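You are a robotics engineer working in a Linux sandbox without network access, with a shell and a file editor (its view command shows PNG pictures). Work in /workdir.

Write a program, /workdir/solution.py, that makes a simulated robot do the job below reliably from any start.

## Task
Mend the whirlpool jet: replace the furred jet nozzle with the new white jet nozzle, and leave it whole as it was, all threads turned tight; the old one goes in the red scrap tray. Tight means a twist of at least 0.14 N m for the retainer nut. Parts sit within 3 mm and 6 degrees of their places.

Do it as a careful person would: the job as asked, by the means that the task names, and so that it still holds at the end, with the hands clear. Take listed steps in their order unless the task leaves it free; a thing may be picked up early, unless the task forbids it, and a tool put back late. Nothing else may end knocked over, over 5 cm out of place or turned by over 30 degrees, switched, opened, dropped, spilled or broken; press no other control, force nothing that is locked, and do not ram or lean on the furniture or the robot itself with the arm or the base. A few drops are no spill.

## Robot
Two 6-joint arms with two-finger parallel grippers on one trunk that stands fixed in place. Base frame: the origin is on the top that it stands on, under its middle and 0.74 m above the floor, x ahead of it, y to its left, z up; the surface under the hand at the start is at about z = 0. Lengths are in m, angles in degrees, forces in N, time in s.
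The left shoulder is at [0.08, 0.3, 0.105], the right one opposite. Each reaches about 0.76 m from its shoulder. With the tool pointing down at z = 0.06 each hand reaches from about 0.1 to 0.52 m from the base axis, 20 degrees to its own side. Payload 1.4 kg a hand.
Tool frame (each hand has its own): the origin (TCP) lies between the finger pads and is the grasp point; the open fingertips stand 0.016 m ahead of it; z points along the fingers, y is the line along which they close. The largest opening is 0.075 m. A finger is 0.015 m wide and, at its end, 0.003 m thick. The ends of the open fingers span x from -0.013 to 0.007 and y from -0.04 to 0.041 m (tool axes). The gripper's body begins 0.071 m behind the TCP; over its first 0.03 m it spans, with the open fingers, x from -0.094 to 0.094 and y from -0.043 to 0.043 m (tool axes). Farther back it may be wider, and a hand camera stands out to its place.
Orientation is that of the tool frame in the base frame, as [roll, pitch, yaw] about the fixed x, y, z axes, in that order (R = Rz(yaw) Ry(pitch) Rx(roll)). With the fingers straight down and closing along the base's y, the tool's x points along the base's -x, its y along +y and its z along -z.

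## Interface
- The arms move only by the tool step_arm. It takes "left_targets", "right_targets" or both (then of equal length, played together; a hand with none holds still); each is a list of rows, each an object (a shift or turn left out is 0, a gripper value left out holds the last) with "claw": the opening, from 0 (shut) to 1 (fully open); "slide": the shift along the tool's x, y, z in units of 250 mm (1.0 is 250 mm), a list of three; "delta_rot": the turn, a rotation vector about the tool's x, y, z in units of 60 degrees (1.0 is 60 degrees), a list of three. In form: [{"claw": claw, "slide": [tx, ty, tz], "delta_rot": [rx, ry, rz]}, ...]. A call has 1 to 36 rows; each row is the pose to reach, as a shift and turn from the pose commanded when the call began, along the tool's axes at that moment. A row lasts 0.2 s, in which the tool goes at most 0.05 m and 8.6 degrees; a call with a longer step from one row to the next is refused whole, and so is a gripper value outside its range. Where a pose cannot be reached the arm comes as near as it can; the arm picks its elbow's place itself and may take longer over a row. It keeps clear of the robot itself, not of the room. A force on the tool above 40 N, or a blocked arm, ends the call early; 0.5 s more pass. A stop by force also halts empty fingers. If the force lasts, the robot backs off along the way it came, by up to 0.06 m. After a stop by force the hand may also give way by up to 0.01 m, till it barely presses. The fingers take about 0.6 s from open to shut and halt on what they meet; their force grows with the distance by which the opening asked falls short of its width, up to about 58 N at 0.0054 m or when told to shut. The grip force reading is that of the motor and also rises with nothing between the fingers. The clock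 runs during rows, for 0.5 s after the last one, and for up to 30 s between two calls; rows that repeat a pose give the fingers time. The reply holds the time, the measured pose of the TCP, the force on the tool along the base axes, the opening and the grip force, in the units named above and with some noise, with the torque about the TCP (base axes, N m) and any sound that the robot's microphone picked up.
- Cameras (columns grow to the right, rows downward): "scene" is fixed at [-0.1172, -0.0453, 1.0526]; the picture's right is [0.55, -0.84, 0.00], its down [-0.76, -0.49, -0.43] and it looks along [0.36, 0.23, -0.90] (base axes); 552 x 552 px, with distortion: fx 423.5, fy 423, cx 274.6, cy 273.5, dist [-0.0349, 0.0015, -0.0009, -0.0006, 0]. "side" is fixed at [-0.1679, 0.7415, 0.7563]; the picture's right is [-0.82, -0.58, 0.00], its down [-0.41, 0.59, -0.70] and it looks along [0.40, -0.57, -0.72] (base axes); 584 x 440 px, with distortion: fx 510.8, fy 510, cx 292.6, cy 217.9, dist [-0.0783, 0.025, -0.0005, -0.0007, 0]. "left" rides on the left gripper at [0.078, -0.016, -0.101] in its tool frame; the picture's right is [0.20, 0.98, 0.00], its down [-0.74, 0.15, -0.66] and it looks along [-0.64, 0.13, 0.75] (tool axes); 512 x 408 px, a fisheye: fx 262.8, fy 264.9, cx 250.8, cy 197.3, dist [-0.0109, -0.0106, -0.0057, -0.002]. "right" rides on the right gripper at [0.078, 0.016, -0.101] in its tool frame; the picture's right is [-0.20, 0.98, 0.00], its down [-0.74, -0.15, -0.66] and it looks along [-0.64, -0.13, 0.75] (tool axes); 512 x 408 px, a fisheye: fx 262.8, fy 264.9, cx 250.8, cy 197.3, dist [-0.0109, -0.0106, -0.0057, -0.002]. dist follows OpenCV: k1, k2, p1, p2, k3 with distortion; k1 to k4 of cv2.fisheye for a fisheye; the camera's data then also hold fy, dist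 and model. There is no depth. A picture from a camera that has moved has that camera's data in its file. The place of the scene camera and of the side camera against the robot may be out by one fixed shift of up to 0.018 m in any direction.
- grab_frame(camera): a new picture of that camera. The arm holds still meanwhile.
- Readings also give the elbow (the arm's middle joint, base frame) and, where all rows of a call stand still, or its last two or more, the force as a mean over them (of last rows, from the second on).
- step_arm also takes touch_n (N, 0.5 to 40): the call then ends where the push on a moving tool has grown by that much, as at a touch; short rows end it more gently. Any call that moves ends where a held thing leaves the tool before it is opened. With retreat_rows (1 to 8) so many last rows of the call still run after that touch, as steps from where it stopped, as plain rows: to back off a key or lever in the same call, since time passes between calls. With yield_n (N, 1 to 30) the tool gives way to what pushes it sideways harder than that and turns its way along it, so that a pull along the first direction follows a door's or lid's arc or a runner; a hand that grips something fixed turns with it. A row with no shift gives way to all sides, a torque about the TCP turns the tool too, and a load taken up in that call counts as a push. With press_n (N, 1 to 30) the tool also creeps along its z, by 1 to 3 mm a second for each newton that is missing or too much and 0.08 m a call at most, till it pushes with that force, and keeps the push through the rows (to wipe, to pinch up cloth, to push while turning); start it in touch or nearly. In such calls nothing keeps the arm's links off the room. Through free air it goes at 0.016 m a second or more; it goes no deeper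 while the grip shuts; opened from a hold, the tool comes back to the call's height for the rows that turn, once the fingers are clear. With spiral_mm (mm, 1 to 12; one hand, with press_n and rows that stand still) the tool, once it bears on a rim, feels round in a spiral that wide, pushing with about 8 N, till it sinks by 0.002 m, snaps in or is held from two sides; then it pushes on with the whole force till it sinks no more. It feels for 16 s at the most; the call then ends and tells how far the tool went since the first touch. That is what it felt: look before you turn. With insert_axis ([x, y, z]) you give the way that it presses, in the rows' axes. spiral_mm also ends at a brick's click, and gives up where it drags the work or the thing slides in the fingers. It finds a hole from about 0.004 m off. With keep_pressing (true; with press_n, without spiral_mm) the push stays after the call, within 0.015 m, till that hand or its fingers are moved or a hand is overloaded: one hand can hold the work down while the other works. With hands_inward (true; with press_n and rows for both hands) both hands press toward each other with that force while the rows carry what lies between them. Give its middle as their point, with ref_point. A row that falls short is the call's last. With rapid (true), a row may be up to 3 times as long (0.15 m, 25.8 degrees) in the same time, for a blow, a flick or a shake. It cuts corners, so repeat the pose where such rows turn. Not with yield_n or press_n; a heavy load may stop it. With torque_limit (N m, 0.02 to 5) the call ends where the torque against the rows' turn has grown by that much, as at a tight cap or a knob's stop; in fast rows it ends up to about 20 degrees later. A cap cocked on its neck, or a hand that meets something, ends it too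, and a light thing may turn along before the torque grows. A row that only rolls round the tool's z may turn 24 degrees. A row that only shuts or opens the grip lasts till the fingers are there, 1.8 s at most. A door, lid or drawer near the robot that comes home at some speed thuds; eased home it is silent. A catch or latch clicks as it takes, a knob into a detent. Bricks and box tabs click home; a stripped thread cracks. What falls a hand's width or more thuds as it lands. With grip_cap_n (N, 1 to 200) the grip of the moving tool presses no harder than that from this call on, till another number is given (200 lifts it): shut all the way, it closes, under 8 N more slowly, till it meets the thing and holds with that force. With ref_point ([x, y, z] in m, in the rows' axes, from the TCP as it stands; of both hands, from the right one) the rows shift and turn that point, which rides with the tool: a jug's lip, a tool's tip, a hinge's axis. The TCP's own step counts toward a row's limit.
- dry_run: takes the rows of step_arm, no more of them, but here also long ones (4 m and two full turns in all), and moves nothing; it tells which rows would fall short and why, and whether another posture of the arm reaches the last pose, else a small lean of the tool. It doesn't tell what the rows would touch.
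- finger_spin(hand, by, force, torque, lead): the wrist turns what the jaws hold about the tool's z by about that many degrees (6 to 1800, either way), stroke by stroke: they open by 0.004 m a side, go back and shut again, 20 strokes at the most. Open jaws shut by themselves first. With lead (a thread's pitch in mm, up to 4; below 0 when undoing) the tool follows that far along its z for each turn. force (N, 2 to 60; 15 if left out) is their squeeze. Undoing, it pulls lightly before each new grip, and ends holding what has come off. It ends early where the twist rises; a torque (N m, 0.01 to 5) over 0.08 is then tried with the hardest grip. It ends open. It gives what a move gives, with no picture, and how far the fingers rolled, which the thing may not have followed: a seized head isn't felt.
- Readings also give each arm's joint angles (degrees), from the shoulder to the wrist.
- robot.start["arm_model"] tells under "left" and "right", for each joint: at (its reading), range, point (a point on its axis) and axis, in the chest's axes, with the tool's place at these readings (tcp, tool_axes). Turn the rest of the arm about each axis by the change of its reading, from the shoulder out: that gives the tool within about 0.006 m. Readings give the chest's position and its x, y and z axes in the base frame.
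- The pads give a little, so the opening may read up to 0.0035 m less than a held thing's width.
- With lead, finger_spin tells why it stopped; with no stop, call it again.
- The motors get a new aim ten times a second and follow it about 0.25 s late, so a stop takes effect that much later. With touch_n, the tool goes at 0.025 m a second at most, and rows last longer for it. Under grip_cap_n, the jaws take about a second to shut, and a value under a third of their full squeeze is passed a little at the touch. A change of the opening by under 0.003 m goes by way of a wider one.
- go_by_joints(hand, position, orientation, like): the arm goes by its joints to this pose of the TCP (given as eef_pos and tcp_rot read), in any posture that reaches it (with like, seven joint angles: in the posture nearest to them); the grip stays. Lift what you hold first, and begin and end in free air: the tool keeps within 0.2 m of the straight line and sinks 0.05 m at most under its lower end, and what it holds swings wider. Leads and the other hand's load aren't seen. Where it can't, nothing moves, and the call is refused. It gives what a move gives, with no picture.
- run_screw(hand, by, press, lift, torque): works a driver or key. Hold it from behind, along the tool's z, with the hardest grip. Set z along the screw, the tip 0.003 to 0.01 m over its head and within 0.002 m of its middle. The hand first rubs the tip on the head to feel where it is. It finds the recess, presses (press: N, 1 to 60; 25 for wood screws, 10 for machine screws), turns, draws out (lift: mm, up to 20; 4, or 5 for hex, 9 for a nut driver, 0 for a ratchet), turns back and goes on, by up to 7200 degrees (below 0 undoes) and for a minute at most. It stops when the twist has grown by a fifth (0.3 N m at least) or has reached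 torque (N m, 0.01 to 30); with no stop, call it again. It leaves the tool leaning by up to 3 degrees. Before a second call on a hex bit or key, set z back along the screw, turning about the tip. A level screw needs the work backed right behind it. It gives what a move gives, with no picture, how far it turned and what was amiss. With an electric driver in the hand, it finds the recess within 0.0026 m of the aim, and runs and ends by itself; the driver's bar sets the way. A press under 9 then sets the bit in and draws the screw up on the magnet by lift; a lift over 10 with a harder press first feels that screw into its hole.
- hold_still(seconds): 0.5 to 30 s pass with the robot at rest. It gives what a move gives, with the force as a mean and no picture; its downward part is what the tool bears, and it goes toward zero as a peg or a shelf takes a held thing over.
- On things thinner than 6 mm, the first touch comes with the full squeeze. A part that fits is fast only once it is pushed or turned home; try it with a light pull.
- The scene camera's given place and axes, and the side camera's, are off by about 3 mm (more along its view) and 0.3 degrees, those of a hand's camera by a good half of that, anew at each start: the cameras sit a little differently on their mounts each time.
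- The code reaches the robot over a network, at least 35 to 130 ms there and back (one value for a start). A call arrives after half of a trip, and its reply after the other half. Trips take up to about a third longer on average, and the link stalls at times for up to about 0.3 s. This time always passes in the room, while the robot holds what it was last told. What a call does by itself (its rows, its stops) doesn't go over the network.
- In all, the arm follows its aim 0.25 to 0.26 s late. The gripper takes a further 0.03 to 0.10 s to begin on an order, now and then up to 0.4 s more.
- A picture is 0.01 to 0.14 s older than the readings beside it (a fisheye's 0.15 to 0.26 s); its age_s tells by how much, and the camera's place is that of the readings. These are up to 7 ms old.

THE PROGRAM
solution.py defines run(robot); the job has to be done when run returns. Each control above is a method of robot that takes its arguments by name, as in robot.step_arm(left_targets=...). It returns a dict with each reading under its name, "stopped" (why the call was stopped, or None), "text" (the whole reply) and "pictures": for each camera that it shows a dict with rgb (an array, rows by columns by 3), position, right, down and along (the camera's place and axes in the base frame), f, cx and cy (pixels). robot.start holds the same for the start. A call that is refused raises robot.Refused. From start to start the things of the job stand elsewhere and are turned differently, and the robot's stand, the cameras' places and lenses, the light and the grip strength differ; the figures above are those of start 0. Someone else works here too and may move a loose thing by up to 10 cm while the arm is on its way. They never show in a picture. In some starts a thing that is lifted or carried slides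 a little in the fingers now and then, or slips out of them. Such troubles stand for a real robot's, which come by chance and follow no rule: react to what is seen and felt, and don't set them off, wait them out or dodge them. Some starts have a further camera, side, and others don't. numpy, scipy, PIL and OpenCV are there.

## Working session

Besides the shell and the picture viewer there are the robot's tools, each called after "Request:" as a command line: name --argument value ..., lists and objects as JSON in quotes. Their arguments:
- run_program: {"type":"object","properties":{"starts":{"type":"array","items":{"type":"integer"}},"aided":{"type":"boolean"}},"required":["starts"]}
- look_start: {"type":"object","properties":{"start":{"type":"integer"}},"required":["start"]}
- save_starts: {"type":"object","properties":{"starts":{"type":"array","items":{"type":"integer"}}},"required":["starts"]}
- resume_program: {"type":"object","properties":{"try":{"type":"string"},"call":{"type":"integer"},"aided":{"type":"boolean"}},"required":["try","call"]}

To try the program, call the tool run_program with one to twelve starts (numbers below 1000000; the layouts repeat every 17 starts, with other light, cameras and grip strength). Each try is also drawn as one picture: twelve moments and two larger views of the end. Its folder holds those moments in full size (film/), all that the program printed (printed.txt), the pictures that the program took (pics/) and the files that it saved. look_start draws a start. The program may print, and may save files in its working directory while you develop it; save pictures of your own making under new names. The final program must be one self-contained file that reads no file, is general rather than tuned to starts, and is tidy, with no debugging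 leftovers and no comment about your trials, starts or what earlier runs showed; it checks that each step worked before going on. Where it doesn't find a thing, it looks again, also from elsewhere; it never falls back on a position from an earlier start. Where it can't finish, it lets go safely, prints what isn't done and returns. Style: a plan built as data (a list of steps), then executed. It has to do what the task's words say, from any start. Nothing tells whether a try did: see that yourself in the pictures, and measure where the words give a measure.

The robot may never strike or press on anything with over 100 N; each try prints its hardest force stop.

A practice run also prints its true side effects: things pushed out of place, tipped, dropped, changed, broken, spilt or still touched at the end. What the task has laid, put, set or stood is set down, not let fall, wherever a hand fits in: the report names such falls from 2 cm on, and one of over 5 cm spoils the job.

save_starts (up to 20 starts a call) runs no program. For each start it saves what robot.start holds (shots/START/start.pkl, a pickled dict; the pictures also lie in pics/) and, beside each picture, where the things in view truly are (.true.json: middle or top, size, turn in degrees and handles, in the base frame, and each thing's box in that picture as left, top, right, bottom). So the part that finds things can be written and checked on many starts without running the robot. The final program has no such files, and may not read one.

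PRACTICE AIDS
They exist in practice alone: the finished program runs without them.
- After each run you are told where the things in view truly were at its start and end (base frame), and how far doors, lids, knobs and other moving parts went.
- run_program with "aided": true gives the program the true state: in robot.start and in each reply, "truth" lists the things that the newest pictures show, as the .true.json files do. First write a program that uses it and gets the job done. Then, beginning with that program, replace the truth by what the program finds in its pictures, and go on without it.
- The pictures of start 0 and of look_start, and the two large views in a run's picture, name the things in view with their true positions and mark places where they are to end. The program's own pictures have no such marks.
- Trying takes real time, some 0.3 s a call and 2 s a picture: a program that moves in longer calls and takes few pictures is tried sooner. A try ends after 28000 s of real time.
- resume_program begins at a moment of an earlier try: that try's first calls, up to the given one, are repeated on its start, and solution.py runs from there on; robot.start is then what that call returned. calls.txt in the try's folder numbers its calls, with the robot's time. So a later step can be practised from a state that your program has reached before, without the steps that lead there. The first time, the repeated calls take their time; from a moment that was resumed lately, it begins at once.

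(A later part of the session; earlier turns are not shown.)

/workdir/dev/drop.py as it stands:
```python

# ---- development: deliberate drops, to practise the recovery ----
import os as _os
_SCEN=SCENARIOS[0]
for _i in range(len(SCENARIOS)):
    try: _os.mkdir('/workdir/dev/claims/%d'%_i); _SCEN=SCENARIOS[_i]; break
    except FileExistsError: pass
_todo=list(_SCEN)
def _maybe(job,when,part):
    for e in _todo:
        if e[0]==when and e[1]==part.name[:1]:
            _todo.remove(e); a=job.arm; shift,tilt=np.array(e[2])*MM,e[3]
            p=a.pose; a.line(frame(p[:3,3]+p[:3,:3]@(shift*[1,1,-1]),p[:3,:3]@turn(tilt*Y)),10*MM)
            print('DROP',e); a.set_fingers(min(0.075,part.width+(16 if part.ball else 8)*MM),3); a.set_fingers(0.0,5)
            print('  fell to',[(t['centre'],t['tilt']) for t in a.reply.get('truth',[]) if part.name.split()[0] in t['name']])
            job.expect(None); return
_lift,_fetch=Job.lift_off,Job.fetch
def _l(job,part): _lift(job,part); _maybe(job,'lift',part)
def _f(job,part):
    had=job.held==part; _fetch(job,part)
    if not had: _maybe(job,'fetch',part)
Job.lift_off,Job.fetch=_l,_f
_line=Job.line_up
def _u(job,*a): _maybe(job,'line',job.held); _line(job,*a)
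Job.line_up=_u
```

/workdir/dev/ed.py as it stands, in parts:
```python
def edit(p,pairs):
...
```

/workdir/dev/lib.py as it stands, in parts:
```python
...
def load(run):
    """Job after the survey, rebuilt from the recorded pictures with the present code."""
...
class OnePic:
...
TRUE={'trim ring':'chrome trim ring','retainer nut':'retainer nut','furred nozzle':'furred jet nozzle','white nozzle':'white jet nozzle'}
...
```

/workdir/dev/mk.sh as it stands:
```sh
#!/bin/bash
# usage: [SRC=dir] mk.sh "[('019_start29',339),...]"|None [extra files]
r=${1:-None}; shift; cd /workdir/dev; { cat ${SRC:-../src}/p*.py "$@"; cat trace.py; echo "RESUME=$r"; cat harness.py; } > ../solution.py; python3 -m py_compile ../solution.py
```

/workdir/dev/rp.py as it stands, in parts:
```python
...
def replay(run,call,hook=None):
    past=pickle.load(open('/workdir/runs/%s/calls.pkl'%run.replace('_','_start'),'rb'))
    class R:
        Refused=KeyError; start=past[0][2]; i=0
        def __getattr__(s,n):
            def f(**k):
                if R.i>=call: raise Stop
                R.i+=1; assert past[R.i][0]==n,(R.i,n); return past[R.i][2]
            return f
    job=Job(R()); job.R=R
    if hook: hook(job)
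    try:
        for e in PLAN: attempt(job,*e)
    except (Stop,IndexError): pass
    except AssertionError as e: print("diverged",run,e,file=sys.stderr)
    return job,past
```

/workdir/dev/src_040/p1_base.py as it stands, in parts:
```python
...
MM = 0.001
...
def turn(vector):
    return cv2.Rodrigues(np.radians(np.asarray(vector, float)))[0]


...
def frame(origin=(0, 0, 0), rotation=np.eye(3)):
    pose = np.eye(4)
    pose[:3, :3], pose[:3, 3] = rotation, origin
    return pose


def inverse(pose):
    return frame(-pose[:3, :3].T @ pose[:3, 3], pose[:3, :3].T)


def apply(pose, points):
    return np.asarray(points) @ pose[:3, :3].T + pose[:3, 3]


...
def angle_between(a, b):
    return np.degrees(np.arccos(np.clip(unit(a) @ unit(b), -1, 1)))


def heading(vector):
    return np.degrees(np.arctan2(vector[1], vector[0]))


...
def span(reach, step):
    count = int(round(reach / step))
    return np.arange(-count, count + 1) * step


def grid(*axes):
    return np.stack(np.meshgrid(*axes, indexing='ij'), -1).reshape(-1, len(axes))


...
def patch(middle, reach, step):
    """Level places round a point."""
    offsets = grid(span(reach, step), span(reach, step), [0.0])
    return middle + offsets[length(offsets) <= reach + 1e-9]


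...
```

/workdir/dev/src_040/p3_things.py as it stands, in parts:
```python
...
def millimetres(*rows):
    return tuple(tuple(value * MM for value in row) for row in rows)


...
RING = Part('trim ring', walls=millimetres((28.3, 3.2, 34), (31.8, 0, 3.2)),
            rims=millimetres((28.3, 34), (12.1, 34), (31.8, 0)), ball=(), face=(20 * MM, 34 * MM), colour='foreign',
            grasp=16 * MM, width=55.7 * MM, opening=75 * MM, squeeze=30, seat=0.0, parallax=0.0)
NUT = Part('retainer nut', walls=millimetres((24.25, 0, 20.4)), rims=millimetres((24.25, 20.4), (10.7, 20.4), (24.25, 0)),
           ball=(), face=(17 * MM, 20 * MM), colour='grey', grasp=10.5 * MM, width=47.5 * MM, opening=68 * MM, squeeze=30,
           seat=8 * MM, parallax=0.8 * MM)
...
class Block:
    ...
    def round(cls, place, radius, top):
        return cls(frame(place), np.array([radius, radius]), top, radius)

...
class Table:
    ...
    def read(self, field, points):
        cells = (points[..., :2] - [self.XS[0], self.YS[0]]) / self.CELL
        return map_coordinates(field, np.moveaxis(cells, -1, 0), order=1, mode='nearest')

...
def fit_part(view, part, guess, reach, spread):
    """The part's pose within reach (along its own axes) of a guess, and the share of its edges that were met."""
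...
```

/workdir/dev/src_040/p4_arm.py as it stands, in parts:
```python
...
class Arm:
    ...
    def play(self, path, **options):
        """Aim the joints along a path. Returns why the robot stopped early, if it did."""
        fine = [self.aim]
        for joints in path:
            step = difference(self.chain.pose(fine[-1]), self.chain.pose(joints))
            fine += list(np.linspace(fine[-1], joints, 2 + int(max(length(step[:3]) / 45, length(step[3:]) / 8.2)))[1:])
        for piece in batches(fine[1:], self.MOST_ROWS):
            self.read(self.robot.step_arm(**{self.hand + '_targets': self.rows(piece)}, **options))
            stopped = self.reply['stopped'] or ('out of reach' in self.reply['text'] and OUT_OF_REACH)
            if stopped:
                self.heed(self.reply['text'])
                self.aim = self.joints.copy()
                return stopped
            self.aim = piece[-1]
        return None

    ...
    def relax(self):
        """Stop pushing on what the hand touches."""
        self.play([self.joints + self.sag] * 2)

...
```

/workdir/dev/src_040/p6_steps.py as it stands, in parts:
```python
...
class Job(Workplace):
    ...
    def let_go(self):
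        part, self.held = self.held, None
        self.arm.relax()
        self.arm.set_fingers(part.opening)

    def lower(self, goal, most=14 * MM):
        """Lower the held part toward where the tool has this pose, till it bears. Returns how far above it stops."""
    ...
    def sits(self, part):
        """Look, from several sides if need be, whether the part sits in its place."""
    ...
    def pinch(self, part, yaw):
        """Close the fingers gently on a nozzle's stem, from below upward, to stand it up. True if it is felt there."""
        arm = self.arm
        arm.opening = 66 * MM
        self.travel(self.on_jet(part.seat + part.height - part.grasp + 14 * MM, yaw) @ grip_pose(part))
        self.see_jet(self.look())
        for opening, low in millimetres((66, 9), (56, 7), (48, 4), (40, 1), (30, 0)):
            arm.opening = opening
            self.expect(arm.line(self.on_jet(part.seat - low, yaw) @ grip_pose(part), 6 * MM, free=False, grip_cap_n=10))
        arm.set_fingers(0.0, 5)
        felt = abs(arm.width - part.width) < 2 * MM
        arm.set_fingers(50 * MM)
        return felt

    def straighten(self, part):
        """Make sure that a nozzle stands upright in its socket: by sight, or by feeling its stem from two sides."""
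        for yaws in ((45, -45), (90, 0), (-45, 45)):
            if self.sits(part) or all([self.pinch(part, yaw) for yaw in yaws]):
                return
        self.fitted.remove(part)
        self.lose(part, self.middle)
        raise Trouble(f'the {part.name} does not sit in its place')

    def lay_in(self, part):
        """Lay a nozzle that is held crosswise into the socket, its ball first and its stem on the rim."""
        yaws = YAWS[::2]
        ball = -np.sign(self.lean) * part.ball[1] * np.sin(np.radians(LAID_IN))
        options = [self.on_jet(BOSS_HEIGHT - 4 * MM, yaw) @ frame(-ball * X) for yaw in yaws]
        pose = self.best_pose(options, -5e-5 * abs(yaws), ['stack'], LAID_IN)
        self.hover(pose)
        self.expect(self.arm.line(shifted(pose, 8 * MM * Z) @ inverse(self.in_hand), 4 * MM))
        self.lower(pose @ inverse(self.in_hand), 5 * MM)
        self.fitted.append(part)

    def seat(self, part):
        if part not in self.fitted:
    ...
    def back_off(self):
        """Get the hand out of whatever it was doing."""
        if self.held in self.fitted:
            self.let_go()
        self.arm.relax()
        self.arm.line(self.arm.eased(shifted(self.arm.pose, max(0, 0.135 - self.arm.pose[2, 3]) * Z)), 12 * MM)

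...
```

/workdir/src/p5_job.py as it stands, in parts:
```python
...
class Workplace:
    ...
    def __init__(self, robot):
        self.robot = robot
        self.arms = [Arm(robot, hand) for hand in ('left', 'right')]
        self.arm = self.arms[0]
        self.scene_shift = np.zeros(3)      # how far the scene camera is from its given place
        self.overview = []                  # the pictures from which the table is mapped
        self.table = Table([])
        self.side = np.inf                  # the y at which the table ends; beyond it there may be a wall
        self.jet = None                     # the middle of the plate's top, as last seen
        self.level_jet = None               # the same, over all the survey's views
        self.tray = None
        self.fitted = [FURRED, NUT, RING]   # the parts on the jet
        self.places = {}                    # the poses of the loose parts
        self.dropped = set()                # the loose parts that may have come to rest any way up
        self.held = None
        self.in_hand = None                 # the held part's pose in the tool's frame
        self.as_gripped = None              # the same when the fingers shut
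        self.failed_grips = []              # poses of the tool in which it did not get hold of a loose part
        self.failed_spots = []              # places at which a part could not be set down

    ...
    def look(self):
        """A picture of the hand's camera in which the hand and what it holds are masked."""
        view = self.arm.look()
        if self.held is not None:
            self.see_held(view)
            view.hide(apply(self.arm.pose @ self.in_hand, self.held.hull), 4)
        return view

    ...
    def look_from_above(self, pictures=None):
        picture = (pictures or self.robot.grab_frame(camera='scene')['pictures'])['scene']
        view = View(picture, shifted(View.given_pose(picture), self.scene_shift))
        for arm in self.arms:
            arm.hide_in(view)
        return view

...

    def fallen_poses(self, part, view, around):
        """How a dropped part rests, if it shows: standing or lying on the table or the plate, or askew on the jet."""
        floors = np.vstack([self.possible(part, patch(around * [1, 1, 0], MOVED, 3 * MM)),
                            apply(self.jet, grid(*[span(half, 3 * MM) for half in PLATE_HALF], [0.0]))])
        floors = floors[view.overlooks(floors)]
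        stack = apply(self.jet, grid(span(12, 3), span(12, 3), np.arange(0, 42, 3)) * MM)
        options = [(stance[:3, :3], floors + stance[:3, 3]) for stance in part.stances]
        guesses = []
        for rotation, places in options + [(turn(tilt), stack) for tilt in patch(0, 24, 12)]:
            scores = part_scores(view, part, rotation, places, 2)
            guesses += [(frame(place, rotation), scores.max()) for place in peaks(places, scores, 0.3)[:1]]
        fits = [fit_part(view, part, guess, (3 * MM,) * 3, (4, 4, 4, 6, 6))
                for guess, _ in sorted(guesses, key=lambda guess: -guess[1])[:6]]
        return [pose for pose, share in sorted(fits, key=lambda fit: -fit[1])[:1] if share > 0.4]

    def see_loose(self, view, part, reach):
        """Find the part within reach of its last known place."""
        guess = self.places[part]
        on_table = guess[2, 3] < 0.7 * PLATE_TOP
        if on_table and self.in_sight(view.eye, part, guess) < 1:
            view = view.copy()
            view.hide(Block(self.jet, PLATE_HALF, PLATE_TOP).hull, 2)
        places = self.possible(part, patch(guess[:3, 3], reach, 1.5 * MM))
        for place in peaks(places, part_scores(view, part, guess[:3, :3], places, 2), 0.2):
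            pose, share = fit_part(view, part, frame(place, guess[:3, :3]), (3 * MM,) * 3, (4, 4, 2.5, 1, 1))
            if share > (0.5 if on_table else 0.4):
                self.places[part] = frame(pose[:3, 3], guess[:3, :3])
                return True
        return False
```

```bash
cd /workdir && cat > /tmp/e.py <<'E'
exec(open('dev/ed.py').read())
edit('src/p5_job.py',[
("        self.held = None\n        self.in_hand","        self.shaken = False                 # has anything gone amiss since a nozzle was last felt to stand upright?\n        self.held = None\n        self.in_hand"),
(("        stack = apply(self.jet, grid(span(12","        guesses = []"),'''        options = [(stance[:3, :3], floors + stance[:3, 3]) for stance in part.stances]
        for tilt in patch(0, 48, 12):
            middles = apply(self.jet, grid(span(9, 3), span(9, 3), np.arange(12, 54, 3)) * MM + np.cross(tilt, Z) * 0.3 * MM)
            options.append((turn(tilt), middles - turn(tilt) @ Z * part.height / 2))
'''),
("        for rotation, places in options + [(turn(tilt), stack) for tilt in patch(0, 24, 12)]:","        for rotation, places in options:"),
(("            pose, share = fit_part(view, part, frame(place, guess[:3, :3])","                return True"),'''            spread = (4, 4, 2.5, 1, 1) if on_table else (4, 4, 4, 3, 3)
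            pose, share = fit_part(view, part, frame(place, guess[:3, :3]), (3 * MM,) * 3, spread)
            if share > (0.5 if on_table else 0.4):
                self.places[part] = frame(pose[:3, 3], guess[:3, :3]) if on_table else pose
'''),
])
edit('src/p6_steps.py',[
("millimetres((66, 9), (56, 7), (48, 4), (40, 1), (30, 0))","millimetres((66, 17), (55, 14), (51, 10), (46, 5.5), (40, 2), (31, 0))"),
("from below upward, to stand it up","rising as its tip would, to stand it up"),
("""            if self.sits(part) or all([self.pinch(part, yaw) for yaw in yaws]):
                return
""","""            if not self.shaken and self.sits(part):
                return
            self.shaken = not all([self.pinch(part, yaw) for yaw in yaws])
            if not self.shaken:
                return
"""),
("""        self.lower(pose @ inverse(self.in_hand), 5 * MM)
        self.fitted.append(part)
""","""        self.lower(pose @ inverse(self.in_hand), 5 * MM)
        self.fitted.append(part)
        self.shaken = True
"""),
("""        if self.held in self.fitted:
            self.let_go()
        self.arm.relax()""","""        self.shaken = True
        if self.held in self.fitted:
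            self.let_go()
        self.arm.relax()"""),
])
E
python3 /tmp/e.py; cat > /tmp/t.py <<'E'
exec(open('/workdir/dev/rp.py').read())
import io,contextlib,types
new={k:getattr(Workplace,k) for k in ('fallen_poses','see_loose')}
old={}
for run,src,calls,part in [('040_95','src_040',[597,605,612],RING),('040_97','src_040',[410,415,421],NUT),('039_83','src_039',[73],RING),('039_83','src_039',[212],NUT),('039_91','src_039',[72],RING),('039_91','src_039',[208],NUT)]:
    past=pickle.load(open('/workdir/runs/%s/calls.pkl'%run.replace('_','_start'),'rb'))
    with contextlib.redirect_stdout(io.StringIO()): job,_=replay(run,52)
    a=job.arm; job.fitted=[]; job.held=None; job.places={}
    for c in calls:
        while past[c][0]!='grab_frame' or 'left' not in past[c][2]['pictures']: c+=1
        k=c
        while past[k][0]!='step_arm': k-=1
        a.read(past[k][2]); a.robot=OnePic({'picture':past[c][2]['pictures']['left']},None)
        v=a.look(); t=[t for t in past[c][2]['truth'] if t['name']==TRUE[part.name]][0]
        t0=time.time(); ps=job.fallen_poses(part,v,job.middle)
        print(run,c,part.name,np.array(t['centre'])*1000,t['tilt'],'->',[(apply(p,part.height/2*Z)*1000,round(angle_between(p[:3,2],Z)),round(heading(p[:3,2]))) for p in ps],'%.1fs'%(time.time()-t0))
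    del past
E
python3 /tmp/t.py
```

```text
040_95 597 trim ring [269. 144.  89.] 39 -> [(array([271.02, 143.97,  88.58]), 40, 149)] 1.1s
040_95 605 trim ring [269. 144.  89.] 39 -> [(array([270.17, 143.3 ,  88.35]), 40, 149)] 1.0s
040_95 612 trim ring [269. 144.  89.] 39 -> [(array([269.21, 144.94,  89.71]), 32, 151)] 1.5s
040_97 410 retainer nut [229. 170.  80.] 46 -> [(array([231.03, 168.88,  74.9 ]), 46, -96)] 0.9s
040_97 415 retainer nut [229. 170.  80.] 46 -> [] 1.0s
040_97 421 retainer nut [229. 170.  80.] 46 -> [(array([228.57, 169.5 ,  80.14]), 47, -96)] 1.0s
039_83 76 trim ring [288. 137.  93.] 25 -> [(array([291.94, 132.26,  91.43]), 25, 0)] 1.1s
039_83 214 retainer nut [285. 148.  90.] 43 -> [(array([287.79, 142.5 ,  86.11]), 43, 69)] 1.0s
039_91 74 trim ring [287. 339.  92.] 23 -> [(array([287.43, 338.26,  91.58]), 23, 19)] 1.1s
039_91 210 retainer nut [284. 345.  79.] 36 -> [(array([286.43, 343.38,  77.04]), 36, 62)] 0.8s
```

```bash
cd /workdir && cat > dev/scen.py <<'E'

SCENARIOS=[
 [('lift','f',(5,0,0),0),('fetch','w',(0,0,0),-45),('line','t',(5,0,0),0)],
 [('lift','t',(0,0,0),0),('lift','r',(0,0,0),0),('lift','f',(0,3,0),0),('line','r',(0,0,0),0)],
 [('line','w',(4,0,0),0),('line','r',(0,0,0),0),('line','t',(0,0,0),0)],
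 [('lift','r',(-3,0,0),0),('fetch','w',(0,0,60),0),('fetch','r',(0,0,60),0),('fetch','t',(0,0,60),0)],
 [('lift','f',(-4,0,0),0),('line','w',(0,4,0),0),('line','r',(5,0,0),0)],
 [],[],[],[],
]
E
rm -rf dev/claims; mkdir dev/claims; dev/mk.sh None scen.py drop.py; cp -r src dev/src_041
```

```text
(no output)
```

Request:
run_program --starts '[100,101,102,103,104,106,107,108]' --aided true

```text
start 100: the program ran to its end; ended at 1058 s after 900 calls; force stops 0; side effects: none; picture: runs/041_start100/film.png
truly, at the start (base frame, m): white jet nozzle middle [0.265, 0.009, 0.018], turned 176.0 degrees; chrome trim ring middle [0.28, 0.137, 0.073], turned -90.0 degrees; furred jet nozzle middle [0.28, 0.137, 0.083], turned -90.0 degrees; jet scrap top [0.235, 0.286, 0.004], turned -59.0 degrees; white mosaic tile middle [0.358, -0.238, 0.006], turned -87.0 degrees; green mosaic tile middle [0.438, -0.238, 0.006], turned -88.0 degrees; green mosaic tile middle [0.278, -0.238, 0.006], turned -95.0 degrees; blue mosaic tile middle [0.358, -0.153, 0.006], turned -86.0 degrees; blue mosaic tile middle [0.438, -0.153, 0.006], turned -92.0 degrees; jet leaflet middle [0.515, 0.136, 0.133], turned -88.0 degrees; red scrap tray middle [0.235, 0.286, 0.013], turned -59.0 degrees; drain leaflet middle [0.594, -0.393, 0.133], turned -90.0 degrees; white mosaic tile middle [0.278, -0.153, 0.006], turned -93.0 degrees; drain cover middle [0.41, -0.483, 0.004], turned -90.0 degrees; spacer block middle [0.195, -0.253, 0.007], turned 0.0 degrees; spacer block middle [0.195, -0.353, 0.007], turned 0.0 degrees
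truly, at the end (base frame, m): white jet nozzle middle [0.28, 0.137, 0.083], turned 25.0 degrees; retainer nut middle [0.28, 0.137, 0.074], turned 38.0 degrees; chrome trim ring middle [0.28, 0.137, 0.073], turned -104.0 degrees; furred jet nozzle middle [0.23, 0.284, 0.022], turned -49.0 degrees; jet scrap top [0.235, 0.286, 0.004], turned -59.0 degrees; white mosaic tile middle [0.358, -0.238, 0.006], turned -87.0 degrees; green mosaic tile middle [0.438, -0.238, 0.006], turned -88.0 degrees; green mosaic tile middle [0.278, -0.238, 0.006], turned -95.0 degrees; blue mosaic tile middle [0.358, -0.153, 0.006], turned -86.0 degrees; blue mosaic tile middle [0.438, -0.153, 0.006], turned -92.0 degrees; drain leaflet middle [0.594, -0.393, 0.133], turned -90.0 degrees; red scrap tray middle [0.235, 0.286, 0.013], turned -59.0 degrees; white mosaic tile middle [0.278, -0.153, 0.006], turned -93.0 degrees; drain cover middle [0.41, -0.483, 0.004], turned -90.0 degrees; spacer block middle [0.195, -0.253, 0.007], turned 0.0 degrees; spacer block middle [0.195, -0.353, 0.007], turned 0.0 degrees

start 101: the program ran to its end; ended at 808 s after 667 calls; force stops 0; side effects: none; picture: runs/041_start101/film.png
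truly, at the start (base frame, m): white jet nozzle middle [0.205, 0.165, 0.018], turned 177.0 degrees; retainer nut middle [0.28, 0.137, 0.074], turned -90.0 degrees; chrome trim ring middle [0.28, 0.137, 0.073], turned -90.0 degrees; furred jet nozzle middle [0.28, 0.137, 0.083], turned -90.0 degrees; jet scrap top [0.093, 0.137, 0.004], turned -19.0 degrees; white mosaic tile middle [0.358, -0.238, 0.006], turned -87.0 degrees; green mosaic tile middle [0.438, -0.238, 0.006], turned -88.0 degrees; green mosaic tile middle [0.278, -0.238, 0.006], turned -95.0 degrees; blue mosaic tile middle [0.358, -0.153, 0.006], turned -86.0 degrees; blue mosaic tile middle [0.438, -0.153, 0.006], turned -92.0 degrees; drain leaflet middle [0.594, -0.393, 0.133], turned -90.0 degrees; white mosaic tile middle [0.278, -0.153, 0.006], turned -93.0 degrees; drain cover middle [0.41, -0.483, 0.004], turned -90.0 degrees; spacer block middle [0.195, -0.253, 0.007], turned 0.0 degrees; jet leaflet middle [0.572, 0.122, 0.133], turned -90.0 degrees; spacer block middle [0.195, -0.353, 0.007], turned 0.0 degrees
truly, at the end (base frame, m): white jet nozzle middle [0.205, 0.165, 0.018], turned 177.0 degrees; retainer nut middle [0.175, 0.094, 0.011], turned 162.0 degrees; chrome trim ring middle [0.295, 0.292, 0.017], turned -51.0 degrees; furred jet nozzle middle [0.277, 0.13, 0.081], turned 160.0 degrees; jet scrap top [0.093, 0.137, 0.004], turned -19.0 degrees; green mosaic tile middle [0.438, -0.238, 0.006], turned -88.0 degrees; white mosaic tile middle [0.358, -0.238, 0.006], turned -87.0 degrees; green mosaic tile middle [0.278, -0.238, 0.006], turned -95.0 degrees; blue mosaic tile middle [0.438, -0.153, 0.006], turned -92.0 degrees; blue mosaic tile middle [0.358, -0.153,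 0.006], turned -86.0 degrees; drain leaflet middle [0.594, -0.393, 0.133], turned -90.0 degrees; white mosaic tile middle [0.278, -0.153, 0.006], turned -93.0 degrees; drain cover middle [0.41, -0.483, 0.004], turned -90.0 degrees; spacer block middle [0.195, -0.253, 0.007], turned 0.0 degrees; spacer block middle [0.195, -0.353, 0.007], turned 0.0 degrees; red scrap tray middle [0.093, 0.137, 0.013], turned -19.0 degrees

start 102: the program ran to its end; ended at 770 s after 684 calls; force stops 0; side effects: none; picture: runs/041_start102/film.png
truly, at the start (base frame, m): white jet nozzle middle [0.115, 0.183, 0.018], turned -78.0 degrees; chrome trim ring middle [0.23, 0.287, 0.073], turned -90.0 degrees; furred jet nozzle middle [0.23, 0.287, 0.083], turned -90.0 degrees; jet scrap top [0.152, 0.442, 0.004], turned -107.0 degrees; jet leaflet middle [0.509, 0.282, 0.133], turned -98.0 degrees; drain cover middle [0.36, -0.333, 0.004], turned -90.0 degrees; drain leaflet middle [0.544, -0.243, 0.133], turned -90.0 degrees; green mosaic tile middle [0.388, -0.088, 0.006], turned -88.0 degrees; white mosaic tile middle [0.308, -0.088, 0.006], turned -87.0 degrees; green mosaic tile middle [0.228, -0.088, 0.006], turned -95.0 degrees; spacer block middle [0.145, -0.203, 0.007], turned 0.0 degrees; red scrap tray middle [0.152, 0.442, 0.013], turned -107.0 degrees; blue mosaic tile middle [0.388, -0.003, 0.006], turned -92.0 degrees; blue mosaic tile middle [0.308, -0.003, 0.006], turned -86.0 degrees; spacer block middle [0.145, -0.103, 0.007], turned 0.0 degrees; white mosaic tile middle [0.228, -0.003, 0.006], turned -93.0 degrees
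truly, at the end (base frame, m): white jet nozzle middle [0.115, 0.183, 0.018], turned -78.0 degrees; retainer nut middle [0.309, 0.429, 0.011], turned 44.0 degrees; chrome trim ring middle [0.241, 0.135, 0.017], turned -147.0 degrees; furred jet nozzle middle [0.223, 0.284, 0.08], turned -75.0 degrees; jet scrap top [0.152, 0.442, 0.004], turned -107.0 degrees; drain cover middle [0.36, -0.333, 0.004], turned -90.0 degrees; drain leaflet middle [0.544, -0.243, 0.133], turned -90.0 degrees; red scrap tray middle [0.152, 0.442, 0.013], turned -107.0 degrees; green mosaic tile middle [0.388, -0.088, 0.006], turned -88.0 degrees; white mosaic tile middle [0.308, -0.088, 0.006], turned -87.0 degrees; jet leaflet middle [0.509, 0.282, 0.133], turned -98.0 degrees; spacer block middle [0.145, -0.203, 0.007], turned 0.0 degrees; green mosaic tile middle [0.228, -0.088, 0.006], turned -95.0 degrees; blue mosaic tile middle [0.388, -0.003, 0.006], turned -92.0 degrees; blue mosaic tile middle [0.308, -0.003, 0.006], turned -86.0 degrees; white mosaic tile middle [0.228, -0.003, 0.006], turned -93.0 degrees

start 103: the program ran to its end; ended at 645 s after 547 calls; force stops 0; side effects: none; picture: runs/041_start103/film.png
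truly, at the start (base frame, m): white jet nozzle middle [0.346, 0.023, 0.018], turned 143.0 degrees; retainer nut middle [0.28, 0.137, 0.074], turned -90.0 degrees; chrome trim ring middle [0.28, 0.137, 0.073], turned -90.0 degrees; furred jet nozzle middle [0.28, 0.137, 0.083], turned -90.0 degrees; jet scrap top [0.137, 0.053, 0.004], turned -43.0 degrees; green mosaic tile middle [0.438, -0.238, 0.006], turned -88.0 degrees; white mosaic tile middle [0.358, -0.238, 0.006], turned -87.0 degrees; green mosaic tile middle [0.278, -0.238, 0.006], turned -95.0 degrees; blue mosaic tile middle [0.438, -0.153, 0.006], turned -92.0 degrees; blue mosaic tile middle [0.358, -0.153, 0.006], turned -86.0 degrees; drain leaflet middle [0.594, -0.393, 0.133], turned -90.0 degrees; white mosaic tile middle [0.278, -0.153, 0.006], turned -93.0 degrees; jet leaflet middle [0.537, 0.116, 0.133], turned -99.0 degrees; drain cover middle [0.41, -0.483, 0.004], turned -90.0 degrees; spacer block middle [0.195, -0.253, 0.007], turned 0.0 degrees; spacer block middle [0.195, -0.353, 0.007], turned 0.0 degrees
truly, at the end (base frame, m): white jet nozzle middle [0.28, 0.138, 0.083], turned 161.0 degrees; retainer nut middle [0.28, 0.137, 0.074], turned -28.0 degrees; chrome trim ring middle [0.28, 0.137, 0.073], turned -90.0 degrees; furred jet nozzle middle [0.137, 0.059, 0.022], turned -126.0 degrees; jet scrap top [0.137, 0.053, 0.004], turned -43.0 degrees; green mosaic tile middle [0.438, -0.238, 0.006], turned -88.0 degrees; white mosaic tile middle [0.358, -0.238, 0.006], turned -87.0 degrees; green mosaic tile middle [0.278, -0.238, 0.006], turned -95.0 degrees; blue mosaic tile middle [0.438, -0.153, 0.006], turned -92.0 degrees; blue mosaic tile middle [0.358, -0.153, 0.006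], turned -86.0 degrees; drain leaflet middle [0.594, -0.393, 0.133], turned -90.0 degrees; white mosaic tile middle [0.278, -0.153, 0.006], turned -93.0 degrees; drain cover middle [0.41, -0.483, 0.004], turned -90.0 degrees; red scrap tray middle [0.137, 0.053, 0.013], turned -43.0 degrees; spacer block middle [0.195, -0.253, 0.007], turned 0.0 degrees; spacer block middle [0.195, -0.353, 0.007], turned 0.0 degrees

start 104: the program ran to its end; ended at 2783 s after 10617 calls; force stops 0; side effects: none; picture: runs/041_start104/film.png
truly, at the start (base frame, m): white jet nozzle middle [0.138, 0.248, 0.018], turned 136.0 degrees; chrome trim ring middle [0.23, 0.287, 0.073], turned -90.0 degrees; furred jet nozzle middle [0.23, 0.287, 0.083], turned -90.0 degrees; jet scrap top [0.191, 0.117, 0.004], turned -157.0 degrees; jet leaflet middle [0.518, 0.253, 0.133], turned -92.0 degrees; drain cover middle [0.36, -0.333, 0.004], turned -90.0 degrees; drain leaflet middle [0.544, -0.243, 0.133], turned -90.0 degrees; green mosaic tile middle [0.388, -0.088, 0.006], turned -88.0 degrees; white mosaic tile middle [0.308, -0.088, 0.006], turned -87.0 degrees; red scrap tray middle [0.191, 0.117, 0.013], turned -157.0 degrees; green mosaic tile middle [0.228, -0.088, 0.006], turned -95.0 degrees; spacer block middle [0.145, -0.203, 0.007], turned 0.0 degrees; blue mosaic tile middle [0.388, -0.003, 0.006], turned -92.0 degrees; blue mosaic tile middle [0.308, -0.003, 0.006], turned -86.0 degrees; spacer block middle [0.145, -0.103, 0.007], turned 0.0 degrees; white mosaic tile middle [0.228, -0.003, 0.006], turned -93.0 degrees
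truly, at the end (base frame, m): white jet nozzle middle [0.23, 0.287, 0.083], turned -162.0 degrees; retainer nut middle [0.226, 0.492, 0.011], turned 52.0 degrees; chrome trim ring middle [0.313, 0.149, 0.017], turned -115.0 degrees; furred jet nozzle middle [0.192, 0.12, 0.022], turned -141.0 degrees; jet scrap top [0.191, 0.117, 0.004], turned -157.0 degrees; drain cover middle [0.36, -0.333, 0.004], turned -90.0 degrees; drain leaflet middle [0.544, -0.243, 0.133], turned -90.0 degrees; green mosaic tile middle [0.388, -0.088, 0.006], turned -88.0 degrees; white mosaic tile middle [0.308, -0.088, 0.006], turned -87.0 degrees; green mosaic tile middle [0.228, -0.088, 0.006], turned -95.0 degrees; spacer block middle [0.145, -0.203, 0.007], turned 0.0 degrees; blue mosaic tile middle [0.388, -0.003, 0.006], turned -92.0 degrees; blue mosaic tile middle [0.308, -0.003, 0.006], turned -86.0 degrees; spacer block middle [0.145, -0.103, 0.007], turned 0.0 degrees; white mosaic tile middle [0.228, -0.003, 0.006], turned -93.0 degrees; red scrap tray middle [0.191, 0.117, 0.013], turned -157.0 degrees

start 106: the program ran to its end; ended at 694 s after 540 calls; force stops 0; side effects: none; picture: runs/041_start106/film.png
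truly, at the start (base frame, m): white jet nozzle middle [0.386, 0.008, 0.018], turned 63.0 degrees; retainer nut middle [0.28, 0.137, 0.074], turned -90.0 degrees; chrome trim ring middle [0.28, 0.137, 0.073], turned -90.0 degrees; furred jet nozzle middle [0.28, 0.137, 0.083], turned -90.0 degrees; jet scrap top [0.251, 0.296, 0.004], turned -102.0 degrees; green mosaic tile middle [0.438, -0.238, 0.006], turned -88.0 degrees; white mosaic tile middle [0.358, -0.238, 0.006], turned -87.0 degrees; green mosaic tile middle [0.278, -0.238, 0.006], turned -95.0 degrees; red scrap tray middle [0.251, 0.296, 0.013], turned -102.0 degrees; blue mosaic tile middle [0.438, -0.153, 0.006], turned -92.0 degrees; blue mosaic tile middle [0.358, -0.153, 0.006], turned -86.0 degrees; drain leaflet middle [0.594, -0.393, 0.133], turned -90.0 degrees; white mosaic tile middle [0.278, -0.153, 0.006], turned -93.0 degrees; drain cover middle [0.41, -0.483, 0.004], turned -90.0 degrees; spacer block middle [0.195, -0.253, 0.007], turned 0.0 degrees; spacer block middle [0.195, -0.353, 0.007], turned 0.0 degrees
truly, at the end (base frame, m): white jet nozzle middle [0.28, 0.137, 0.083], turned 68.0 degrees; retainer nut middle [0.28, 0.137, 0.074], turned -36.0 degrees; chrome trim ring middle [0.28, 0.137, 0.073], turned -103.0 degrees; furred jet nozzle middle [0.244, 0.296, 0.022], turned -53.0 degrees; jet scrap top [0.251, 0.296, 0.004], turned -102.0 degrees; green mosaic tile middle [0.438, -0.238, 0.006], turned -88.0 degrees; white mosaic tile middle [0.358, -0.238, 0.006], turned -87.0 degrees; green mosaic tile middle [0.278, -0.238, 0.006], turned -95.0 degrees; blue mosaic tile middle [0.438, -0.153, 0.006], turned -92.0 degrees; blue mosaic tile middle [0.358, -0.153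, 0.006], turned -86.0 degrees; drain leaflet middle [0.594, -0.393, 0.133], turned -90.0 degrees; white mosaic tile middle [0.278, -0.153, 0.006], turned -93.0 degrees; red scrap tray middle [0.251, 0.296, 0.013], turned -102.0 degrees; drain cover middle [0.41, -0.483, 0.004], turned -90.0 degrees; spacer block middle [0.195, -0.253, 0.007], turned 0.0 degrees; spacer block middle [0.195, -0.353, 0.007], turned 0.0 degrees

start 107: the program ran to its end; ended at 895 s after 772 calls; force stops 0; side effects: none; picture: runs/041_start107/film.png
truly, at the start (base frame, m): white jet nozzle middle [0.15, 0.395, 0.018], turned 64.0 degrees; chrome trim ring middle [0.23, 0.287, 0.073], turned -90.0 degrees; furred jet nozzle middle [0.23, 0.287, 0.083], turned -90.0 degrees; jet scrap top [0.274, 0.433, 0.004], turned -97.0 degrees; jet leaflet middle [0.506, 0.271, 0.133], turned -94.0 degrees; drain cover middle [0.36, -0.333, 0.004], turned -90.0 degrees; drain leaflet middle [0.544, -0.243, 0.133], turned -90.0 degrees; red scrap tray middle [0.274, 0.433, 0.013], turned -97.0 degrees; green mosaic tile middle [0.388, -0.088, 0.006], turned -88.0 degrees; white mosaic tile middle [0.308, -0.088, 0.006], turned -87.0 degrees; green mosaic tile middle [0.228, -0.088, 0.006], turned -95.0 degrees; spacer block middle [0.145, -0.203, 0.007], turned 0.0 degrees; blue mosaic tile middle [0.388, -0.003, 0.006], turned -92.0 degrees; blue mosaic tile middle [0.308, -0.003, 0.006], turned -86.0 degrees; spacer block middle [0.145, -0.103, 0.007], turned 0.0 degrees; white mosaic tile middle [0.228, -0.003, 0.006], turned -93.0 degrees
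truly, at the end (base frame, m): white jet nozzle middle [0.231, 0.287, 0.083], turned 72.0 degrees; retainer nut middle [0.23, 0.287, 0.074], turned 36.0 degrees; chrome trim ring middle [0.23, 0.287, 0.073], turned -135.0 degrees; furred jet nozzle middle [0.275, 0.432, 0.022], turned -94.0 degrees; jet scrap top [0.274, 0.433, 0.004], turned -97.0 degrees; drain cover middle [0.36, -0.333, 0.004], turned -90.0 degrees; drain leaflet middle [0.544, -0.243, 0.133], turned -90.0 degrees; red scrap tray middle [0.274, 0.433, 0.013], turned -97.0 degrees; green mosaic tile middle [0.388, -0.088, 0.006], turned -88.0 degrees; white mosaic tile middle [0.308, -0.088, 0.006], turned -87.0 degrees; jet leaflet middle [0.506, 0.271, 0.133], turned -94.0 degrees; green mosaic tile middle [0.228, -0.088, 0.006], turned -95.0 degrees; spacer block middle [0.145, -0.203, 0.007], turned 0.0 degrees; blue mosaic tile middle [0.388, -0.003, 0.006], turned -92.0 degrees; blue mosaic tile middle [0.308, -0.003, 0.006], turned -86.0 degrees; white mosaic tile middle [0.228, -0.003, 0.006], turned -93.0 degrees

start 108: the program ran to its end; ended at 646 s after 531 calls; force stops 0; side effects: none; picture: runs/041_start108/film.png
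truly, at the start (base frame, m): white jet nozzle middle [0.287, 0.216, 0.018], turned 140.0 degrees; retainer nut middle [0.28, 0.337, 0.074], turned -90.0 degrees; chrome trim ring middle [0.28, 0.337, 0.073], turned -90.0 degrees; furred jet nozzle middle [0.28, 0.337, 0.083], turned -90.0 degrees; jet scrap top [0.212, 0.489, 0.004], turned -95.0 degrees; drain cover middle [0.41, -0.283, 0.004], turned -90.0 degrees; jet leaflet middle [0.524, 0.312, 0.133], turned -93.0 degrees; drain leaflet middle [0.594, -0.193, 0.133], turned -90.0 degrees; spacer block middle [0.195, -0.153, 0.007], turned 0.0 degrees; blue mosaic tile middle [0.358, 0.047, 0.006], turned -86.0 degrees; blue mosaic tile middle [0.438, 0.047, 0.006], turned -92.0 degrees; white mosaic tile middle [0.358, -0.038, 0.006], turned -87.0 degrees; green mosaic tile middle [0.438, -0.038, 0.006], turned -88.0 degrees; red scrap tray middle [0.212, 0.489, 0.013], turned -95.0 degrees; white mosaic tile middle [0.278, 0.047, 0.006], turned -93.0 degrees; green mosaic tile middle [0.278, -0.038, 0.006], turned -95.0 degrees
truly, at the end (base frame, m): white jet nozzle middle [0.28, 0.337, 0.083], turned 173.0 degrees; retainer nut middle [0.28, 0.337, 0.074], turned 138.0 degrees; chrome trim ring middle [0.28, 0.337, 0.073], turned -92.0 degrees; furred jet nozzle middle [0.215, 0.491, 0.022], turned -147.0 degrees; jet scrap top [0.212, 0.489, 0.004], turned -95.0 degrees; drain cover middle [0.41, -0.283, 0.004], turned -90.0 degrees; drain leaflet middle [0.594, -0.193, 0.133], turned -90.0 degrees; red scrap tray middle [0.212, 0.489, 0.013], turned -95.0 degrees; jet leaflet middle [0.524, 0.312, 0.133], turned -93.0 degrees; spacer block middle [0.195, -0.153, 0.007], turned 0.0 degrees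; white mosaic tile middle [0.358, -0.038, 0.006], turned -87.0 degrees; green mosaic tile middle [0.438, -0.038, 0.006], turned -88.0 degrees; green mosaic tile middle [0.278, -0.038, 0.006], turned -95.0 degrees; white mosaic tile middle [0.278, 0.047, 0.006], turned -93.0 degrees; hair basket middle [0.2, 0.047, 0.023], turned -90.0 degrees; spacer block middle [0.195, -0.053, 0.007], turned 0.0 degrees
```

```bash
cd /workdir && for s in 100 101 102 103 104 106 107 108; do echo "#### $s"; grep -nE "DROP|fell to|^\[[0-9]+\] [a-z]|Traceback|Error" runs/041_start$s/log.txt | cut -c1-140; done; ls -la --time-style=full-iso runs/041_start*/calls.pkl | cut -c30-
```

```text
#### 100
128:[171] DROP ('lift', 'r', (-3, 0, 0), 0)
131:[173]   fell to [([0.28, 0.137, 0.08], 0)]
132:[173] unscrew the retainer nut: the retainer nut slipped out of the fingers
166:[208] DROP ('fetch', 'r', (0, 0, 60), 0)
169:[210]   fell to [([0.271, 0.139, 0.079], 37)]
170:[210] put the retainer nut aside: the retainer nut slipped out of the fingers
294:[392] take the furred nozzle out: the furred nozzle does not sit in its place
379:[496] DROP ('fetch', 'w', (0, 0, 60), 0)
382:[498]   fell to [([0.203, 0.032, 0.011], 102), ([0.358, -0.238, 0.006], 0), ([0.278, -0.153, 0.006], 0)]
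383:[498] seat the white nozzle: the white nozzle slipped out of the fingers
658:[814] DROP ('fetch', 't', (0, 0, 60), 0)
661:[816]   fell to [([0.137, 0.145, 0.017], 0)]
662:[816] snap the trim ring on: the trim ring slipped out of the fingers
#### 101
71:[75] put the trim ring aside: something is in the way of the trim ring
153:[204] put the retainer nut aside: something is in the way of the retainer nut
208:[282] DROP ('lift', 'f', (-4, 0, 0), 0)
211:[284]   fell to [([0.284, 0.13, 0.081], 62)]
212:[284] take the furred nozzle out: the furred nozzle slipped out of the fingers
288:[408] take the furred nozzle out: the furred nozzle does not sit in its place
331:[458] put the furred nozzle in the scrap tray: the fingers did not close on the furred nozzle
341:[469] put the furred nozzle in the scrap tray: the hand has no room there
350:[479] put the furred nozzle in the scrap tray: the hand has no room there
415:[597] put the furred nozzle in the scrap tray: the furred nozzle was not found
447:[634] put the furred nozzle in the scrap tray: the fingers did not close on the furred nozzle
468:[662] put the furred nozzle in the scrap tray: the fingers did not close on the furred nozzle
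472:[667] not done: put the furred nozzle in the scrap tray; seat the white nozzle; screw the retainer nut on tight; snap the trim ring on; 
#### 102
105:[156] DROP ('lift', 't', (0, 0, 0), 0)
108:[158]   fell to [([0.228, 0.287, 0.086], 12)]
109:[158] pull the trim ring off: the trim ring slipped out of the fingers
205:[294] DROP ('lift', 'r', (0, 0, 0), 0)
208:[296]   fell to [([0.226, 0.296, 0.079], 38)]
209:[296] unscrew the retainer nut: the retainer nut slipped out of the fingers
294:[406] DROP ('lift', 'f', (0, 3, 0), 0)
297:[408]   fell to [([0.226, 0.28, 0.081], 61)]
298:[408] take the furred nozzle out: the furred nozzle slipped out of the fingers
374:[532] take the furred nozzle out: the furred nozzle does not sit in its place
405:[565] put the furred nozzle in the scrap tray: the fingers did not close on the furred nozzle
423:[587] put the furred nozzle in the scrap tray: the fingers did not close on the furred nozzle
441:[609] put the furred nozzle in the scrap tray: the fingers did not close on the furred nozzle
459:[631] put the furred nozzle in the scrap tray: the fingers did not close on the furred nozzle
478:[655] put the furred nozzle in the scrap tray: the fingers did not close on the furred nozzle
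497:[679] put the furred nozzle in the scrap tray: the fingers did not close on the furred nozzle
501:[684] not done: put the furred nozzle in the scrap tray; seat the white nozzle; screw the retainer nut on tight; snap the trim ring on; 
#### 103
#### 104
354:[462] put the furred nozzle in the scrap tray: the furred nozzle was not found
386:[499] put the furred nozzle in the scrap tray: the hand has no room there
395:[509] put the furred nozzle in the scrap tray: the hand has no room there
494:[632] DROP ('line', 'w', (4, 0, 0), 0)
497:[634]   fell to [([0.237, 0.291, 0.081], 62), ([0.308, -0.088, 0.006], 0), ([0.228, -0.003, 0.006], 0)]
498:[634] seat the white nozzle: the white nozzle slipped out of the fingers
609:[797] DROP ('line', 'r', (0, 0, 0), 0)
612:[799]   fell to [([0.226, 0.492, 0.011], 180)]
613:[799] screw the retainer nut on tight: the retainer nut slipped out of the fingers
673:[851] screw the retainer nut on tight: the hand has no room there
869:[1164] screw the retainer nut on tight: the retainer nut was not found
1882:[2148] screw the retainer nut on tight: the retainer nut was not found
6118:[6382] screw the retainer nut on tight: the retainer nut was not found
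10354:[10616] screw the retainer nut on tight: the retainer nut was not found
10356:[10617] not done: screw the retainer nut on tight; snap the trim ring on; stand clear
#### 106
#### 107
181:[250] DROP ('lift', 'f', (5, 0, 0), 0)
184:[252]   fell to [([0.23, 0.288, 0.083], 0)]
185:[252] take the furred nozzle out: the furred nozzle slipped out of the fingers
271:[369] DROP ('fetch', 'w', (0, 0, 0), -45)
274:[371]   fell to [([0.182, 0.388, 0.018], 0), ([0.308, -0.088, 0.006], 0)]
275:[371] seat the white nozzle: the white nozzle slipped out of the fingers
551:[693] DROP ('line', 't', (5, 0, 0), 0)
554:[695]   fell to [([0.229, 0.277, 0.093], 29)]
555:[695] snap the trim ring on: the trim ring slipped out of the fingers
#### 108
91762 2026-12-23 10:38:30.087479362 +0000 runs/041_start100/calls.pkl
56017 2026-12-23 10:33:45.499492143 +0000 runs/041_start101/calls.pkl
91125 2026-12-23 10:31:52.223497230 +0000 runs/041_start102/calls.pkl
41644 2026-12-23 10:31:34.059498045 +0000 runs/041_start103/calls.pkl
27094 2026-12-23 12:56:36.971107207 +0000 runs/041_start104/calls.pkl
74002 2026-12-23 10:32:27.899495628 +0000 runs/041_start106/calls.pkl
14691 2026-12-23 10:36:27.719484858 +0000 runs/041_start107/calls.pkl
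15103 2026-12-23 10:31:46.583497483 +0000 runs/041_start108/calls.pkl
```

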